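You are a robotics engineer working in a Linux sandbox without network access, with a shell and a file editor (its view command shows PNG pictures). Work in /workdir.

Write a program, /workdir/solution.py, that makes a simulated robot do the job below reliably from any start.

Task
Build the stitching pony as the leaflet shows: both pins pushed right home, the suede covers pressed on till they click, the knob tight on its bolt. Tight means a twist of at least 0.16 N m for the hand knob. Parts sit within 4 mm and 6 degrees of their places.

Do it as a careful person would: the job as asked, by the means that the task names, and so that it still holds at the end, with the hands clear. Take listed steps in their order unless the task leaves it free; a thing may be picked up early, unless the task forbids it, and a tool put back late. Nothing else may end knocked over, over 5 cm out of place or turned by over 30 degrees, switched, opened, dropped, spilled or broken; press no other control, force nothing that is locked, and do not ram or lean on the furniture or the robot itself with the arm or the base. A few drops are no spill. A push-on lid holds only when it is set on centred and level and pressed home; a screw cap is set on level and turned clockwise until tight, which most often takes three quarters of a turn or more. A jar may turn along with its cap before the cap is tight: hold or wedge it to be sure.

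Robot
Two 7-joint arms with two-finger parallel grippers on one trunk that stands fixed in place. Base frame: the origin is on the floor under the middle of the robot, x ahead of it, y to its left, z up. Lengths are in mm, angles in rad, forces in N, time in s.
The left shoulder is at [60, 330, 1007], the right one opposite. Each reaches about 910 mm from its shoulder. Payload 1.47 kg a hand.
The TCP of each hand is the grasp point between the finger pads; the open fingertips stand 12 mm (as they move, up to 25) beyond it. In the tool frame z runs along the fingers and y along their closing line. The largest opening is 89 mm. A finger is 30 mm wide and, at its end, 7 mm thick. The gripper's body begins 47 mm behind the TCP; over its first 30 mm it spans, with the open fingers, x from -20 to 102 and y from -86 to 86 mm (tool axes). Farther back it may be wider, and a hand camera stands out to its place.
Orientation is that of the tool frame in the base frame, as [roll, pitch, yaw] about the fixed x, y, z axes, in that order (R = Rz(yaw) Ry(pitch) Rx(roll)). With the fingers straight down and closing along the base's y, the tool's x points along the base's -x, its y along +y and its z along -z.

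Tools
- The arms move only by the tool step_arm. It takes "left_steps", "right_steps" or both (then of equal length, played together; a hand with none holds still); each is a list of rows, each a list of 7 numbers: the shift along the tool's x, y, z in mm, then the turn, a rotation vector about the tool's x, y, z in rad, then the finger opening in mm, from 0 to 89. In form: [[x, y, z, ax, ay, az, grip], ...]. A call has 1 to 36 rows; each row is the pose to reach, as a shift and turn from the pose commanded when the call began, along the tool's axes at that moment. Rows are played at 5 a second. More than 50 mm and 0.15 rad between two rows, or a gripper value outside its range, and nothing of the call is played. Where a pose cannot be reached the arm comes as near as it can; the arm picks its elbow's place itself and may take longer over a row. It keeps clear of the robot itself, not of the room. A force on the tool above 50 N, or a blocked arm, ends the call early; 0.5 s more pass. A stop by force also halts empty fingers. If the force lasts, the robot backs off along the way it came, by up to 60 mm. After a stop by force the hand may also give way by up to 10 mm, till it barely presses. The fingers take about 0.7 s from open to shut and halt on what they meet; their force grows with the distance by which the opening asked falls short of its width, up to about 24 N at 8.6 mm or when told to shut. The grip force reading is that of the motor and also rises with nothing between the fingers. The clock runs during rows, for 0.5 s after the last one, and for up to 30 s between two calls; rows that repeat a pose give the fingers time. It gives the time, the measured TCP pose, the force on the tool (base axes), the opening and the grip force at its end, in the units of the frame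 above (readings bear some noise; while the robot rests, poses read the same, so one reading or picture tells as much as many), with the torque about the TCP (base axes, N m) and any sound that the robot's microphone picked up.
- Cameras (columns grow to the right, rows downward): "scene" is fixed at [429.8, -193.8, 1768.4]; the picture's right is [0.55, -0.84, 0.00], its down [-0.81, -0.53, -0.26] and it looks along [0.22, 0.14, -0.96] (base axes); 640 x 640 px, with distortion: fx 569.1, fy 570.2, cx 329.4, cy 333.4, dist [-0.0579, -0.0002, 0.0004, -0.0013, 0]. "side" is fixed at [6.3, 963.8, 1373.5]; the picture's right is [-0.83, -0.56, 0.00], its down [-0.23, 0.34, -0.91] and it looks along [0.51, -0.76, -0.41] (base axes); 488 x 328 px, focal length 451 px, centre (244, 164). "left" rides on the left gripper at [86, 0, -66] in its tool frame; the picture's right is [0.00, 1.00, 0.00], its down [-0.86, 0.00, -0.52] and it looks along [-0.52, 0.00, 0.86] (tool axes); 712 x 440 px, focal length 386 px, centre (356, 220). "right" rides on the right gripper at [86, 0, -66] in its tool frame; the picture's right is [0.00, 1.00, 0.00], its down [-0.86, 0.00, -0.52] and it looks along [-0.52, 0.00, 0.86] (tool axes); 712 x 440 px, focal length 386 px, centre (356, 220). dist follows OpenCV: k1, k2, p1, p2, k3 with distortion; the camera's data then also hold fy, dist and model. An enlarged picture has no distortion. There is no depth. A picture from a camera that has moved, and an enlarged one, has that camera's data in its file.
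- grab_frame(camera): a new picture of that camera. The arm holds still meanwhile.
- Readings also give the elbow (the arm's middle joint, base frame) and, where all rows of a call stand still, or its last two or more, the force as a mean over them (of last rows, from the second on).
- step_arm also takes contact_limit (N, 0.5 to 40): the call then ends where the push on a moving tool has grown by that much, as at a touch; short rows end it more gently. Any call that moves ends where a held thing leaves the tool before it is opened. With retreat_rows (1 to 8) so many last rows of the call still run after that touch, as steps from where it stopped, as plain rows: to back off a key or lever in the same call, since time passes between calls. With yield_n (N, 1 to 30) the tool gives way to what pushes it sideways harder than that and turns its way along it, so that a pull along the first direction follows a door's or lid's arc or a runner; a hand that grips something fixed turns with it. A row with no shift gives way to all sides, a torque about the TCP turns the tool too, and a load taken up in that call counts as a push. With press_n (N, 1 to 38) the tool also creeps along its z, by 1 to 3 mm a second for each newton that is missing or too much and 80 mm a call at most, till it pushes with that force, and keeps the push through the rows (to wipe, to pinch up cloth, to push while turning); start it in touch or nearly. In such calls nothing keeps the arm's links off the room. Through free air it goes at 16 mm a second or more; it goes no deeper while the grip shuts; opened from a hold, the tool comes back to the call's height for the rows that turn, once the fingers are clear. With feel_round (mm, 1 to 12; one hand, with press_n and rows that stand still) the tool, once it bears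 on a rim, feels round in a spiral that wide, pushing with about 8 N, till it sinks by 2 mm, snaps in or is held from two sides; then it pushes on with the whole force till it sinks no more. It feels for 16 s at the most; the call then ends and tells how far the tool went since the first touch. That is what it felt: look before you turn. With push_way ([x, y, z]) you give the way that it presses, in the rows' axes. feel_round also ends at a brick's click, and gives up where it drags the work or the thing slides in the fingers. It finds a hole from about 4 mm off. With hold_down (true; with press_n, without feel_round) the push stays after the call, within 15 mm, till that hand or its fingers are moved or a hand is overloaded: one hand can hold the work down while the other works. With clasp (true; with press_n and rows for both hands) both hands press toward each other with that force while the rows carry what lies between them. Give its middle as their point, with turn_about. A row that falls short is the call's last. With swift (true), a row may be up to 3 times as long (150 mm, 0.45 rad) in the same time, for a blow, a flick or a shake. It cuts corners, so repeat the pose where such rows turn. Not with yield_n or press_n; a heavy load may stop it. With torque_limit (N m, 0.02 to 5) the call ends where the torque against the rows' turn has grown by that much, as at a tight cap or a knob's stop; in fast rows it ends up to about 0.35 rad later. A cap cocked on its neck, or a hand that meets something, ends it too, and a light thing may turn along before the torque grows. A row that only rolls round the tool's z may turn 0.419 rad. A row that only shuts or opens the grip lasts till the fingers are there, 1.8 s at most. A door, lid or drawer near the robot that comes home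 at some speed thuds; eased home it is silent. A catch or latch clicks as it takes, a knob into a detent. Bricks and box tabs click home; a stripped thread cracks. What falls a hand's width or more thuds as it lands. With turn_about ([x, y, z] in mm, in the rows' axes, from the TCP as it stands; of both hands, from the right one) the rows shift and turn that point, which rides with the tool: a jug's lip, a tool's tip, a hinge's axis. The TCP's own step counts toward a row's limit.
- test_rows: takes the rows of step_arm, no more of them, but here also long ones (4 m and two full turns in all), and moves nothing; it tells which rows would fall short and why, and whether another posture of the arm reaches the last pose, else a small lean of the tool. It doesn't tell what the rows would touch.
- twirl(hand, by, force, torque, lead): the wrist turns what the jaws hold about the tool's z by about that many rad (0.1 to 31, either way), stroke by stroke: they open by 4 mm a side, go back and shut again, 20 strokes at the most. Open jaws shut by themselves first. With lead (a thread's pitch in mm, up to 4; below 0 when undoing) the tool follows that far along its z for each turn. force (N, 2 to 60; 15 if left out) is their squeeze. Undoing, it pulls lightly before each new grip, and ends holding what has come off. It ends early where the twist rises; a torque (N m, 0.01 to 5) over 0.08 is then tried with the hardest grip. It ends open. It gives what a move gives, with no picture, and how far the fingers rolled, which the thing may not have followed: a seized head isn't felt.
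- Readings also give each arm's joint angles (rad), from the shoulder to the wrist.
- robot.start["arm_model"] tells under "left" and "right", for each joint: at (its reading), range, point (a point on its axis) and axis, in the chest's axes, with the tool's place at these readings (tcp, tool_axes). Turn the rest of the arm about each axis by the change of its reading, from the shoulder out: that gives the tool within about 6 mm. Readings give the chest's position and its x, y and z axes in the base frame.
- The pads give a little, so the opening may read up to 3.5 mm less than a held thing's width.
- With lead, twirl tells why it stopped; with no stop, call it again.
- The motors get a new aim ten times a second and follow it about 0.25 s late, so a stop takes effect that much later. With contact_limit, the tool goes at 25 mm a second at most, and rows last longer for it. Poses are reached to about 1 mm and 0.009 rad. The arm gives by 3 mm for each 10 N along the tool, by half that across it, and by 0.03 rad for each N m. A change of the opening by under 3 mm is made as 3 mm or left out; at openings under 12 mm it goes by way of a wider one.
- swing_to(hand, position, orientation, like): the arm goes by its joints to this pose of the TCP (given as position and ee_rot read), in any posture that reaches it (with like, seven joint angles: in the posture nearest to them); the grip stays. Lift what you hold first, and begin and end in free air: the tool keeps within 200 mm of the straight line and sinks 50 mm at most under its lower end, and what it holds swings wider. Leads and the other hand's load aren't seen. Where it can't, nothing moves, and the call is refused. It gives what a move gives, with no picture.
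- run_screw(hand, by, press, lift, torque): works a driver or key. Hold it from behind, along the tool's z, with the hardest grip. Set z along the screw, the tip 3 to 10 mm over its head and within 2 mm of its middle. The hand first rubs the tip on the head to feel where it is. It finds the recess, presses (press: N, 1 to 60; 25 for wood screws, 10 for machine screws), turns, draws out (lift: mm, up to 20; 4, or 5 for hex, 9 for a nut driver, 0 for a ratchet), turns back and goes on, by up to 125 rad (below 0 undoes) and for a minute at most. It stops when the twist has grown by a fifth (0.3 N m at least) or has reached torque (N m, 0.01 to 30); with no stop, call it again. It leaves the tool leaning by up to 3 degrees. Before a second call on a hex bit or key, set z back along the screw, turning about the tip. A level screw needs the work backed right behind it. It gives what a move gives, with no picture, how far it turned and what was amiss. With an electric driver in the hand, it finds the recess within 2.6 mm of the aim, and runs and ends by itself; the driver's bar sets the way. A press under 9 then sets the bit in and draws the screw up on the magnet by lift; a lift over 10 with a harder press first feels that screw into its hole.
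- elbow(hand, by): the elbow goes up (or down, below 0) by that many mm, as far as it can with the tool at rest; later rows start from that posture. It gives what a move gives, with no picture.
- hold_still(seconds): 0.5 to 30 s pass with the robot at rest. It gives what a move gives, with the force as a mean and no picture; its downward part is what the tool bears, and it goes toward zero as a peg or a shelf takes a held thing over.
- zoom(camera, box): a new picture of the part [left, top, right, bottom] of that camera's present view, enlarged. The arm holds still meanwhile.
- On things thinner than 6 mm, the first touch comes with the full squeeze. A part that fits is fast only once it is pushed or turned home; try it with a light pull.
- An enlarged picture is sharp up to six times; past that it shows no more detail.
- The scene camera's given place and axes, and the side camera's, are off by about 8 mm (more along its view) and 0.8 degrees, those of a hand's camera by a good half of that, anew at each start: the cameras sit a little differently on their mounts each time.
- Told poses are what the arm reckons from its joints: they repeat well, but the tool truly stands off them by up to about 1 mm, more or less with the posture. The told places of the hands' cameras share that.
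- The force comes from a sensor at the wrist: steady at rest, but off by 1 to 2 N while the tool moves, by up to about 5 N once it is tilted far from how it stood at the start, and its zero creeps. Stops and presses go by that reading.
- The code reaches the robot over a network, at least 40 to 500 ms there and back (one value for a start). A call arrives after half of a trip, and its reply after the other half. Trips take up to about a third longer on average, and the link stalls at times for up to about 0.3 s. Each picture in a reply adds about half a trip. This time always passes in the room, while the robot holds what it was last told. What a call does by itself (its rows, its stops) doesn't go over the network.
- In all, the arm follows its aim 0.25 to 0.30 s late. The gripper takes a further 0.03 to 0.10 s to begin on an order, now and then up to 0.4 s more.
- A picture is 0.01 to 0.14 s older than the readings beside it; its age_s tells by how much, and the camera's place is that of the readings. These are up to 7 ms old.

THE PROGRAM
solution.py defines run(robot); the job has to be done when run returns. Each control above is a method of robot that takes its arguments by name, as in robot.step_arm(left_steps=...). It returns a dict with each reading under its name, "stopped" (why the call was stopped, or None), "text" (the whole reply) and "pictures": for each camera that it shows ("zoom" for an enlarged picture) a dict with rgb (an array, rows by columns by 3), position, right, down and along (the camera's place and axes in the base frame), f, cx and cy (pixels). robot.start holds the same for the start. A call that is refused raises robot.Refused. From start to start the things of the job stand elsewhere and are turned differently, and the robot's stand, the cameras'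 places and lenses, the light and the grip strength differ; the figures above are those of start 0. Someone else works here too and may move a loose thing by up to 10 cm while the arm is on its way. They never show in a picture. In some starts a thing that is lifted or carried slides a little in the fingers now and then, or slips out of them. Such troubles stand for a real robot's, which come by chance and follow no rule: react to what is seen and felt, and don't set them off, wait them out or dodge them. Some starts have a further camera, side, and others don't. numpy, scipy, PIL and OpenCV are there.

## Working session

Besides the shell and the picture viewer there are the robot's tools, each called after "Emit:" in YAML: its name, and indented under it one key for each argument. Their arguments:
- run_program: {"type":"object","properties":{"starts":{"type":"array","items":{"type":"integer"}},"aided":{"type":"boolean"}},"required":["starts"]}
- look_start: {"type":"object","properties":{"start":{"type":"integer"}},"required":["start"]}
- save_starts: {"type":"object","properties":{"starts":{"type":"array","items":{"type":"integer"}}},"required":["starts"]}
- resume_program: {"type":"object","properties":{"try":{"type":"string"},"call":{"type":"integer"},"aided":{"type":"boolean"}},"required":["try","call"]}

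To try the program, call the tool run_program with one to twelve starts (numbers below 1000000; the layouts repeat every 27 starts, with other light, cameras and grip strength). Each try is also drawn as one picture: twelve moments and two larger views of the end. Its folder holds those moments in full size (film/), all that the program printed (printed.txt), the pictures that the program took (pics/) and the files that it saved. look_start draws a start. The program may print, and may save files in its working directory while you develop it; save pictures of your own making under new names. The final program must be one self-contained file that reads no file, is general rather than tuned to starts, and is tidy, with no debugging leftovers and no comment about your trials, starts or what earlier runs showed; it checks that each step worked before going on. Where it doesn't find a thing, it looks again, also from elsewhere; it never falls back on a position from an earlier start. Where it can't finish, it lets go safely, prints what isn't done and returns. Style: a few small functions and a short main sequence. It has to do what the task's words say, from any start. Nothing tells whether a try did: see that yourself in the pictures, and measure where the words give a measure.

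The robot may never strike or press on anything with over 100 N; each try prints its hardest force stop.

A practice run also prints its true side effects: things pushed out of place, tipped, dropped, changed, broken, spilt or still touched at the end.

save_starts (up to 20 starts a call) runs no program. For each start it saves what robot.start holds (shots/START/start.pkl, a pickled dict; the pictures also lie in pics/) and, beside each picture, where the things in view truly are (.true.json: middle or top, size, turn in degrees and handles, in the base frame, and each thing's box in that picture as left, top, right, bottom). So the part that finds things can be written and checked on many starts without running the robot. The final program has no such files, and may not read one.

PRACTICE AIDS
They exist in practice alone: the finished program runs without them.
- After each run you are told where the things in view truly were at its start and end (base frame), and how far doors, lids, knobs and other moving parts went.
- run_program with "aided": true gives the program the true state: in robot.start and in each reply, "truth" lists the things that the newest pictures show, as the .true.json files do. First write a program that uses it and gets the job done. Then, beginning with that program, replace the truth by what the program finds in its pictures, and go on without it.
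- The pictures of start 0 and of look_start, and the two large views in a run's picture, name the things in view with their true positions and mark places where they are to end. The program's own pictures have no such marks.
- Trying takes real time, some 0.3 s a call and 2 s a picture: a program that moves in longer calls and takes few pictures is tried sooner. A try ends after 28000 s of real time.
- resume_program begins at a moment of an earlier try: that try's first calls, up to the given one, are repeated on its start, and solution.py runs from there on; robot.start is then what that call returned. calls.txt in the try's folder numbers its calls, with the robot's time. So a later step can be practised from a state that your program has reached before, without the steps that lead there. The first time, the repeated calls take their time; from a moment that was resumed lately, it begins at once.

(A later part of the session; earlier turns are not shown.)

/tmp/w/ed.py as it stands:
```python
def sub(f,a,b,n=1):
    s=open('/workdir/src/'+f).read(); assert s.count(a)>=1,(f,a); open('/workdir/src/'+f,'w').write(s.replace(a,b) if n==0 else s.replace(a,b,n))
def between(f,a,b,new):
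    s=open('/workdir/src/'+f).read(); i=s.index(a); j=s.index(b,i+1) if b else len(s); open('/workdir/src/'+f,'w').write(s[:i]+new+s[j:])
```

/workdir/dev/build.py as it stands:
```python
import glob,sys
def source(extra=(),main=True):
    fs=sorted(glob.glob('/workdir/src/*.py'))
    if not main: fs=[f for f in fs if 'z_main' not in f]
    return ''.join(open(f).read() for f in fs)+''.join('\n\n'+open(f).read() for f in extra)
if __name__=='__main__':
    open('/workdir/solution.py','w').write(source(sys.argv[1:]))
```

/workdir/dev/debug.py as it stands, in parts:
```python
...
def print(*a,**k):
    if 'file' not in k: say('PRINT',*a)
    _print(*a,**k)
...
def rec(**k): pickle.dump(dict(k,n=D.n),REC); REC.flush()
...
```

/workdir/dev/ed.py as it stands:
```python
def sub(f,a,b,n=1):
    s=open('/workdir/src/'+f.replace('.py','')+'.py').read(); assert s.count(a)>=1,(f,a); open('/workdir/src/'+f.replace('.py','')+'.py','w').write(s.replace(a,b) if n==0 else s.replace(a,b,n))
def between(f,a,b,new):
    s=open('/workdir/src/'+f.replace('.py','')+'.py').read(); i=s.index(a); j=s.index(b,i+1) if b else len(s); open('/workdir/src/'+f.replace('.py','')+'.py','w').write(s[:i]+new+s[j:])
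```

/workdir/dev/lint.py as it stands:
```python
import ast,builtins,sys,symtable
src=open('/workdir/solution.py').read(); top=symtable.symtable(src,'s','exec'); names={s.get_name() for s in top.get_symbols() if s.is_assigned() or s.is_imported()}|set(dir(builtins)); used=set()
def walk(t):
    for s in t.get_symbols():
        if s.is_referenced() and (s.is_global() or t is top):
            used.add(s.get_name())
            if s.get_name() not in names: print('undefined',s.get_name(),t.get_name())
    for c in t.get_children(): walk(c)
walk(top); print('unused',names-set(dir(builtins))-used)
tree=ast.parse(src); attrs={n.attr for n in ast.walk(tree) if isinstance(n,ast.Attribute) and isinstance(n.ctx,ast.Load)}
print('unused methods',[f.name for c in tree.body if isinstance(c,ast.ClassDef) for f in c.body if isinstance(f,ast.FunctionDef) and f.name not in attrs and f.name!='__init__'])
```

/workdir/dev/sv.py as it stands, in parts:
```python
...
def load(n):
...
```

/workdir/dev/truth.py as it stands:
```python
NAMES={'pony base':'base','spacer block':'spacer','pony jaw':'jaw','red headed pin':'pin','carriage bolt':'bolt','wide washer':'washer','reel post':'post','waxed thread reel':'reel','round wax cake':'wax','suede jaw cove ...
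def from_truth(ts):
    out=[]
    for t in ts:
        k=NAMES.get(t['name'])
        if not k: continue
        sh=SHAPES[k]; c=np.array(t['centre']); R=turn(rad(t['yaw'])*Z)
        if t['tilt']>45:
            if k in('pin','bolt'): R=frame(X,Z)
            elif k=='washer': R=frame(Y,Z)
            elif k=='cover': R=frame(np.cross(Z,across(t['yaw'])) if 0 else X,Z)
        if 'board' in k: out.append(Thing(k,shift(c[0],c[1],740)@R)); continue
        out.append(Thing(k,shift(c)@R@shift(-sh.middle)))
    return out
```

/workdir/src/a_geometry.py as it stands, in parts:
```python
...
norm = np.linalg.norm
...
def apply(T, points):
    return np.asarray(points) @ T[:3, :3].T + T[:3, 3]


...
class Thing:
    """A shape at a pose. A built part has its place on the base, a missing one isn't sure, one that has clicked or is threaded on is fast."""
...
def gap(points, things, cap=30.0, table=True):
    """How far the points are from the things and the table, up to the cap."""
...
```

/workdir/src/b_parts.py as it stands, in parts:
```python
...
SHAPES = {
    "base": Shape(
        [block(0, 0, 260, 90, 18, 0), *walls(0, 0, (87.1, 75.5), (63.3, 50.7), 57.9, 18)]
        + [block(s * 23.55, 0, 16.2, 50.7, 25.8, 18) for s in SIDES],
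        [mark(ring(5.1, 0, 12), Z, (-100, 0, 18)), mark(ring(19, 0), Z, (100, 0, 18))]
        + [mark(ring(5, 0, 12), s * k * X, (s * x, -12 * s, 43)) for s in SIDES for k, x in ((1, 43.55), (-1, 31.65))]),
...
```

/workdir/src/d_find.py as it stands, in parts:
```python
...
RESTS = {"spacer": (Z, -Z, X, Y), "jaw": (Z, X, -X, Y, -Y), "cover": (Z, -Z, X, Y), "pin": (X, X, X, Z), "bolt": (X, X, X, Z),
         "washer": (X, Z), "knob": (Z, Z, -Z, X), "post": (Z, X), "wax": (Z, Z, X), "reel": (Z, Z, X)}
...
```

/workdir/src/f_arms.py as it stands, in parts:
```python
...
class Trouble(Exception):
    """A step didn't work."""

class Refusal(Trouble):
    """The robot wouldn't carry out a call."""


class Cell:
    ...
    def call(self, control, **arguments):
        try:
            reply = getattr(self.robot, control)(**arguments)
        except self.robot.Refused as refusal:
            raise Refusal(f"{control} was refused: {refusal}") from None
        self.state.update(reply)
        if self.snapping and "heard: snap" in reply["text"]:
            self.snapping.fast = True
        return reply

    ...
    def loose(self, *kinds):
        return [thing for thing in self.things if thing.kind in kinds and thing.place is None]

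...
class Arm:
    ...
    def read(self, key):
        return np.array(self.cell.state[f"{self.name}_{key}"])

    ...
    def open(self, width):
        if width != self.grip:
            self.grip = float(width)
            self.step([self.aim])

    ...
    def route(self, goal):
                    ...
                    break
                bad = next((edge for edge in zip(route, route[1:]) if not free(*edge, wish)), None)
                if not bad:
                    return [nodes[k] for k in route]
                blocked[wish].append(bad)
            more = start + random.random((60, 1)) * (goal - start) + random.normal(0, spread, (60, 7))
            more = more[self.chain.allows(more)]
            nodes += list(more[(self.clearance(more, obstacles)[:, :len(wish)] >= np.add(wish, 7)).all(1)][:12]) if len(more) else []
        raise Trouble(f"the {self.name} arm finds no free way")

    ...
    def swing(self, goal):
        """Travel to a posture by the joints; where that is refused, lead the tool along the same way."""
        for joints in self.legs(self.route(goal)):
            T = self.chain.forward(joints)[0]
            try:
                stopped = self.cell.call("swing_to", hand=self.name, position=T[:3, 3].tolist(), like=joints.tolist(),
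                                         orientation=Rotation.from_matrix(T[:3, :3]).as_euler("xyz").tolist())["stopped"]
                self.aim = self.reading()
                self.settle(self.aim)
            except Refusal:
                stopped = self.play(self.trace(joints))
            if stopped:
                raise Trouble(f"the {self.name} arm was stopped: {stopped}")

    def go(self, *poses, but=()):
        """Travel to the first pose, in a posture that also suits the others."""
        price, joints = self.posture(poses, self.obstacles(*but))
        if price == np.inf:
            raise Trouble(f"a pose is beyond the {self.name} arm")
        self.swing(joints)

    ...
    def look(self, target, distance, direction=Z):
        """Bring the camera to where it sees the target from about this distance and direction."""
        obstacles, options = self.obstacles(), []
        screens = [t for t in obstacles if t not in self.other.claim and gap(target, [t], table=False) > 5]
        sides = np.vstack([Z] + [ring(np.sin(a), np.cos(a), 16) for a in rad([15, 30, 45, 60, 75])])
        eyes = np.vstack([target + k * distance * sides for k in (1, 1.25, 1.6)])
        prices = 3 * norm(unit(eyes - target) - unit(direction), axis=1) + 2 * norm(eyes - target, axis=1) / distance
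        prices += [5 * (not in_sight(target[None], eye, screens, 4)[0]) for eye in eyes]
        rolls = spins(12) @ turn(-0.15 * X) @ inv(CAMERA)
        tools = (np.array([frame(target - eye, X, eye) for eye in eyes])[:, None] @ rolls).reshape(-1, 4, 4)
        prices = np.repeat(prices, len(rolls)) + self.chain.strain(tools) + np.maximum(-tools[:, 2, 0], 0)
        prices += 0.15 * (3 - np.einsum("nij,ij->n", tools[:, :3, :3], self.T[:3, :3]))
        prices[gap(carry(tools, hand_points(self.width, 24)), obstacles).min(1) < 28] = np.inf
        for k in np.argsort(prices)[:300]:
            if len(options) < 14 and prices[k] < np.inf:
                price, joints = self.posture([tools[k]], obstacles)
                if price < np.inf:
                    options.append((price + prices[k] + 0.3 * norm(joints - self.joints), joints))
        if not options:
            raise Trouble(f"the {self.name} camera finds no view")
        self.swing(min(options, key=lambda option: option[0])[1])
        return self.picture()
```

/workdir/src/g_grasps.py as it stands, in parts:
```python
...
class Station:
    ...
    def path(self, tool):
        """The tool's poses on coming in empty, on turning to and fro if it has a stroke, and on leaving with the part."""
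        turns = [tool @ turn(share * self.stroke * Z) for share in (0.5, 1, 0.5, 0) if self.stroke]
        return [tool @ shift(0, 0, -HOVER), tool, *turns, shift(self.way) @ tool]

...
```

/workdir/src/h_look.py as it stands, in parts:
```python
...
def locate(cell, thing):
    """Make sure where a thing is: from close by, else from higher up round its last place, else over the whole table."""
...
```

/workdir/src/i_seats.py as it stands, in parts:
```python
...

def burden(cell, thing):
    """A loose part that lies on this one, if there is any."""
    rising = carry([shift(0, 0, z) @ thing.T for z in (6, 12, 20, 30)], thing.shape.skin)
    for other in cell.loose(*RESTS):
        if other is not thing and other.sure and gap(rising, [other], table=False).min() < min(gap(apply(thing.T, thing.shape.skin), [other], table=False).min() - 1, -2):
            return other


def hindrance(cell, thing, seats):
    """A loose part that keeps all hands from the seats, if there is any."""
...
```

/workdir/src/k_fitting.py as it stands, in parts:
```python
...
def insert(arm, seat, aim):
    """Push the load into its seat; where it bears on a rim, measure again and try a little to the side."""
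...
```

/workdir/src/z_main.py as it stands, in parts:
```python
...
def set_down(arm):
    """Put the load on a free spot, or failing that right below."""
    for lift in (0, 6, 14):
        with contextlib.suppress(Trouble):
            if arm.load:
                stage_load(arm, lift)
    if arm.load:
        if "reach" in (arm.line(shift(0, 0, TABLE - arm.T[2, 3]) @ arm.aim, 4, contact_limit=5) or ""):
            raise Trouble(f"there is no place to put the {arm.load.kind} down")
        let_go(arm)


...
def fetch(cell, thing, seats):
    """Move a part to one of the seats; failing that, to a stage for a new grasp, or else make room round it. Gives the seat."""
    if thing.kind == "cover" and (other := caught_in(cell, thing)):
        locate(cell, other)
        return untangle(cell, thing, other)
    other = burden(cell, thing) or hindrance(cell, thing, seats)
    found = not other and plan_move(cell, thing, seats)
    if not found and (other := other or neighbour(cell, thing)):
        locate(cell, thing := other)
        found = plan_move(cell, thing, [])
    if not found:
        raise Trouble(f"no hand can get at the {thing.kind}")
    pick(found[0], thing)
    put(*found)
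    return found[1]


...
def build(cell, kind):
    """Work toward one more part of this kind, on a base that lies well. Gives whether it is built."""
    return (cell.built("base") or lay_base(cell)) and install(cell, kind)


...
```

View /tmp/m.jpg

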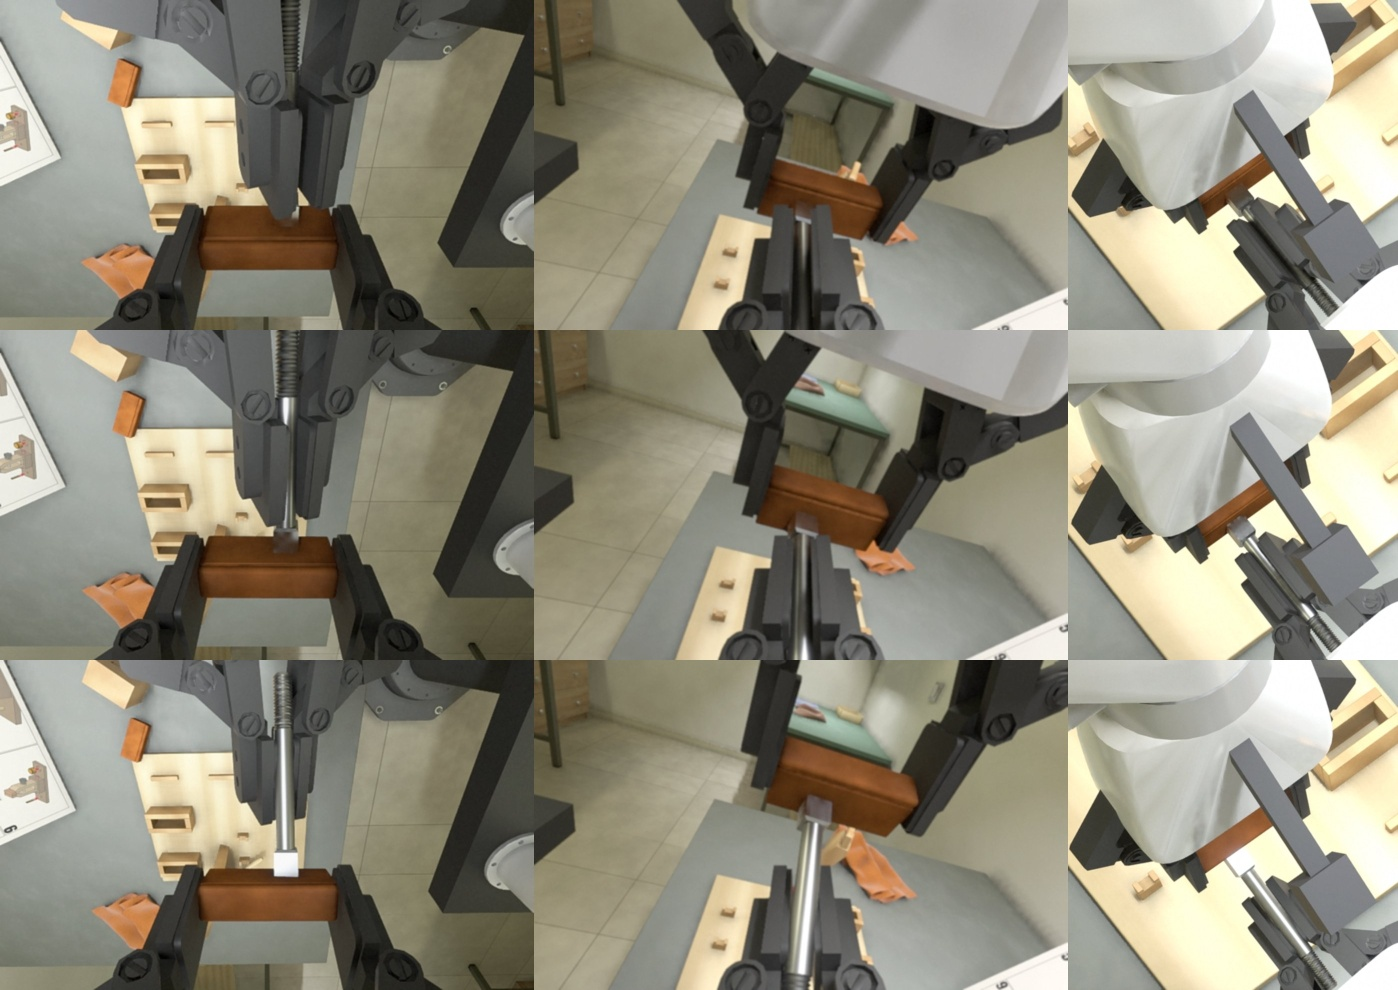

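```bash
cd /workdir
cat > /tmp/c1.py <<'E'
import sys,glob,pickle; sys.path.insert(0,'/workdir/dev')
import build
exec(build.source())
for d in sorted(glob.glob('/workdir/runs/04[0-5]_*')):
    worst={}
    with open(d+'/rec.pkl','rb') as f:
        while 1:
            try: r=pickle.load(f)
            except EOFError: break
            if r['what']=='find' and r['thing'][0]=='cover' and len(r['views'])==2 and r['share']>0.6:
                c=Thing('cover',r['thing'][1])
                for k,T,p,s,_ in r['things']:
                    if k in RESTS and p is None and s and not (k=='cover' and norm(Thing(k,T).middle-c.middle)<25):
                        g=gap(apply(T,SHAPES[k].skin),[c],table=False).min()
                        if g<-1.5: worst[k]=min(worst.get(k,0),round(g,1))
    if worst: print(d.split('/')[-1],worst)
E
python3 /tmp/c1.py; grep -h "stopped" runs/04[0-4]_*/log.txt | grep -v CONTACT | sed 's/^[^>]*> //; s/[0-9.]\+/N/g; s/left\|right/H/g' | cut -c1-130 | sort | uniq -c | sort -rn | head
```

```text
041_start34 {'bolt': np.float64(-7.2)}
045_start61 {'bolt': np.float64(-7.1)}
045_start88 {'bolt': np.float64(-7.2)}
     45 stopped in row N (H hand): the torque grew by the amount asked
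     13 stopped in row N (H hand): the held thing H the tool
      5 stopped (H hand): the held thing H the tool
      2 heard: thud | stopped (H hand): the held thing H the tool
      1 heard: thud, thud | stopped in row N (H hand): the held thing H the tool
```

```bash
cd /workdir; grep -c "REFUSED" runs/04[0-4]_*/log.txt | awk -F: '{s+=$2} END{print s" refusals"}'; grep -h -B1 "out of reach" runs/04[0-4]_*/log.txt | cut -c1-200 | head -20;  grep -h "> " runs/04[0-4]_*/log.txt | grep -v "CONTACT\|grip \|screw " | sed 's/^[^>]*> //; s/[0-9.]\+/N/g; s/left\|right/H/g' | cut -c1-110 | sort | uniq -c | sort -rn | head -20
```

```text
59 refusals
[159 256s c43]   REFUSED swing_to was refused: it found no way there; nothing moved
[160 260s c43]     > right hand out of reach, approached as far as the arm can: row 12 (row 12: the arm would meet the robot's body; short by 5.0 mm and 0.035 rad)
--
[153 274s c62]   REFUSED swing_to was refused: it found no way there; nothing moved
[154 276s c62]     > right hand out of reach, approached as far as the arm can: row 5 (row 5: the arm would meet the robot's body; short by 8.0 mm and 0.035 rad)
--
[275 506s c91]   REFUSED swing_to was refused: it found no way there; nothing moved
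[276 508s c91]     > left hand out of reach, approached as far as the arm can: row 6 (row 6: the arm would meet the robot's body; short by 23.0 mm and 0.105 rad)
--
[942 1586s c288]   REFUSED swing_to was refused: it found no way there; nothing moved
[943 1588s c288]     > left hand out of reach, approached as far as the arm can: row 5 (row 5: the arm would meet the robot's body; short by 12.0 mm and 0.052 rad)
--
[399 632s c135]   click True True short -0.4 F [ 0.3 -1.6 14.2]
[401 635s c135]     > left hand out of reach, approached as far as the arm can: row 3 (row 3: the arm is stretched; short by 13.0 mm and 0.0 rad)
--
[102 175s c64]   REFUSED swing_to was refused: it found no way there; nothing moved
[103 176s c64]     > left hand out of reach, approached as far as the arm can: row 4 (row 4: the arm would meet the robot's body; short by 4.0 mm and 0.017 rad)
--
[772 1270s c284]   REFUSED swing_to was refused: it found no way there; nothing moved
[773 1273s c284]     > left hand out of reach, approached as far as the arm can: row 7 (row 7: the arm would meet the robot's body; short by 11.0 mm and 0.105 rad)
     95 heard: snap
     45 stopped in row N (H hand): the torque grew by the amount asked
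     13 stopped in row N (H hand): the held thing H the tool
      6 H hand out of reach, approached as far as the arm can: row N (row N: the arm would meet the robot's body; shor
      5 stopped (H hand): the held thing H the tool
      2 heard: thud | stopped (H hand): the held thing H the tool
      1 heard: thud, thud | stopped in row N (H hand): the held thing H the tool
      1 H hand out of reach, approached as far as the arm can: row N (row N: the arm is stretched; short by N mm and N
```

```bash
cd /workdir; rm -rf dev/old/src_untangle; cp -r src dev/old/src_untangle; cp dev/old/src_044/*.py src/; python3 - <<'E'
exec(open('dev/ed.py').read())
sub('f_arms','''class Refusal(Trouble):
    """The robot wouldn't carry out a call."""''','''class NoWay(Trouble):
    """An arm can't make a move, but hasn't met anything."""''')
sub('f_arms','raise Refusal(f"{control} was refused','raise NoWay(f"{control} was refused')
sub('f_arms','except Refusal:','except NoWay:')
sub('f_arms','raise Trouble(f"the {self.name} arm finds no free way")','raise NoWay(f"the {self.name} arm finds no free way")')
sub('f_arms','raise Trouble(f"the {self.name} arm was stopped: {stopped}")','raise (NoWay if "reach" in stopped else Trouble)(f"the {self.name} arm was stopped: {stopped}")')
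sub('f_arms','raise Trouble(f"a pose is beyond','raise NoWay(f"a pose is beyond')
sub('f_arms','raise Trouble(f"the {self.name} camera finds no view")','raise NoWay(f"the {self.name} camera finds no view")')
sub('h_look','''        with contextlib.suppress(Trouble):
            views.append(arm.look''','''        with contextlib.suppress(NoWay):
            views.append(arm.look''')
sub('j_hands','''    with contextlib.suppress(Trouble):
        arm.other.look''','''    with contextlib.suppress(NoWay):
        arm.other.look''')
sub('i_seats','''def burden(cell, thing):''','''def stuck_in(cell, cover):
    """A loose part that reaches deep into a cover, if there is any."""
    for other in cell.loose(*RESTS):
        if other is not cover and other.sure and gap(apply(other.T, other.shape.skin), [cover], table=False).min() < -5:
            return other


def burden(cell, thing):''')
sub('z_main','''    other = burden(cell, thing) or hindrance(cell, thing, seats)
''','''    if thing.kind == "cover" and (other := stuck_in(cell, thing)):
        locate(cell, other)
        raise Trouble(f"the {other.kind} seems to be stuck in the cover")
    other = burden(cell, thing) or hindrance(cell, thing, seats)
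''')
E
grep -n "Refusal" src/* dev/debug.py; grep -n "suppress" src/*; sed -n '/^def persist/,$p' src/z_main.py
```

```text
src/h_look.py:30:        with contextlib.suppress(NoWay):
src/j_hands.py:76:            with contextlib.suppress(Trouble):
src/j_hands.py:85:    with contextlib.suppress(NoWay):
src/z_main.py:22:        with contextlib.suppress(Trouble):
src/z_main.py:41:        with contextlib.suppress(Trouble):
src/z_main.py:116:            with contextlib.suppress(Trouble):
src/z_main.py:145:    with contextlib.suppress(Trouble):
def persist(cell, step, *arguments):
    """Repeat a step until it tells that it is done, and start afresh after each trouble."""
    troubled = False
    for _ in range(14):
        try:
            if troubled:
                recover(cell, seen)
            troubled, seen = False, cell.known()
            if step(cell, *arguments):
                return
        except Trouble as trouble:
            print(f"Starting this step afresh: {trouble}")
            troubled = True
    raise Trouble("it failed too often")


def run(robot):
    cell = Cell(robot)
    try:
        persist(cell, survey)
        for kind in ORDER:
            persist(cell, build, kind)
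        print("The pony is built.")
    except Trouble as trouble:
        print(f"Stopped, as {trouble}. Not done:", ", ".join(ORDER[len(cell.built(*RESTS)):]))
    with contextlib.suppress(Trouble):
        clear_hands(cell)
```

```bash
cd /workdir; python3 - <<'E'
exec(open('dev/ed.py').read())
sub('z_main','''        except Trouble as trouble:
            print(f"Starting this''','''        except (Trouble, ValueError) as trouble:
            print(f"Starting this''')
E
python3 dev/build.py && python3 dev/lint.py; rm -rf __pycache__ dev/old/src_049; cp -r src dev/old/src_049; wc -l solution.py; grep -n "open(\|pickle\|import " solution.py | grep -v "arm.open\|def open"; md5sum solution.py
```

```text
unused {'run', 'across'}
unused methods []
2115 solution.py
1:import collections
2:import contextlib
3:import functools
4:import itertools
6:import cv2
7:import numpy as np
8:from scipy.linalg import block_diag
9:from scipy.sparse.csgraph import dijkstra
10:from scipy.spatial import ConvexHull
11:from scipy.spatial.distance import cdist
12:from scipy.spatial.transform import Rotation
4fbb7739661f9db2bb4d0a6da7fbae03  solution.py
```

Emit:
run_program:
  starts: [115]

```text
start 115: the program ran to its end; ended at 1420 s after 651 calls; force stops 0; side effects: none; picture: runs/049_start115/film.png
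truly, at the start (base frame, mm): pony base middle [656.0, -114.0, 769.0], turned -166.0 degrees; spacer block middle [695.0, 26.0, 768.0], turned 54.0 degrees; pony jaw middle [435.0, 211.0, 755.0], turned -23.0 degrees; red headed pin middle [561.0, 322.0, 766.0], turned 92.0 degrees; pony jaw middle [607.0, 301.0, 844.0], turned -19.0 degrees; red headed pin middle [493.0, -383.0, 765.0], turned 179.0 degrees; carriage bolt middle [474.0, 167.0, 755.0], turned -155.0 degrees; wide washer middle [571.0, -263.0, 763.0], turned -179.0 degrees; reel post middle [574.0, -418.0, 784.0], turned 91.0 degrees; waxed thread reel middle [674.0, -416.0, 772.0], turned 91.0 degrees; round wax cake middle [672.0, -336.0, 762.0], turned 91.0 degrees; suede jaw cover middle [699.0, 100.0, 753.0], turned -90.0 degrees; suede jaw cover middle [515.0, 156.0, 762.0], turned 175.0 degrees; hand knob middle [599.0, -345.0, 762.0], turned 143.0 degrees; pony parts board middle [587.0, -338.0, 754.0], turned -89.0 degrees; jaw board middle [585.0, 240.0, 758.0], turned -90.0 degrees
truly, at the end (base frame, mm): pony base middle [510.0, -49.0, 769.0], turned -89.0 degrees; spacer block middle [511.0, -48.0, 786.0], turned 91.0 degrees; pony jaw middle [511.0, -65.0, 861.0], turned 91.0 degrees; red headed pin middle [523.0, -32.0, 782.0], turned -179.0 degrees; pony jaw middle [510.0, -32.0, 861.0], turned -89.0 degrees; red headed pin middle [499.0, -66.0, 782.0], turned -178.0 degrees; carriage bolt middle [474.0, 167.0, 755.0], turned -148.0 degrees; wide washer middle [571.0, -263.0, 763.0], turned -179.0 degrees; reel post middle [574.0, -418.0, 784.0], turned 91.0 degrees; waxed thread reel middle [674.0, -416.0, 772.0], turned 91.0 degrees; round wax cake middle [672.0, -336.0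, 762.0], turned 91.0 degrees; suede jaw cover middle [511.0, -57.0, 949.0], turned 91.0 degrees; suede jaw cover middle [515.0, 155.0, 763.0], turned 174.0 degrees; hand knob middle [599.0, -345.0, 762.0], turned 143.0 degrees
Starting this step afresh: the bolt seems to be stuck in the cover
Starting this step afresh: the bolt seems to be stuck in the cover
Starting this step afresh: the bolt seems to be stuck in the cover
Starting this step afresh: the bolt seems to be stuck in the cover
Starting this step afresh: the bolt seems to be stuck in the cover
Starting this step afresh: the bolt seems to be stuck in the cover
Starting this step afresh: the bolt seems to be stuck in the cover
Starting this step afresh: the bolt seems to be stuck in the cover
Starting this step afresh: the bolt seems to be stuck in the cover
Starting this step afresh: the bolt seems to be stuck in the cover
Starting this step afresh: the bolt seems to be stuck in the cover
Starting this step afresh: the bolt seems to be stuck in the cover
Starting this step afresh: the bolt seems to be stuck in the cover
Starting this step afresh: the bolt seems to be stuck in the cover
Stopped, as it failed too often. Not done: cover, bolt, washer, knob, wax, post, reel
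```

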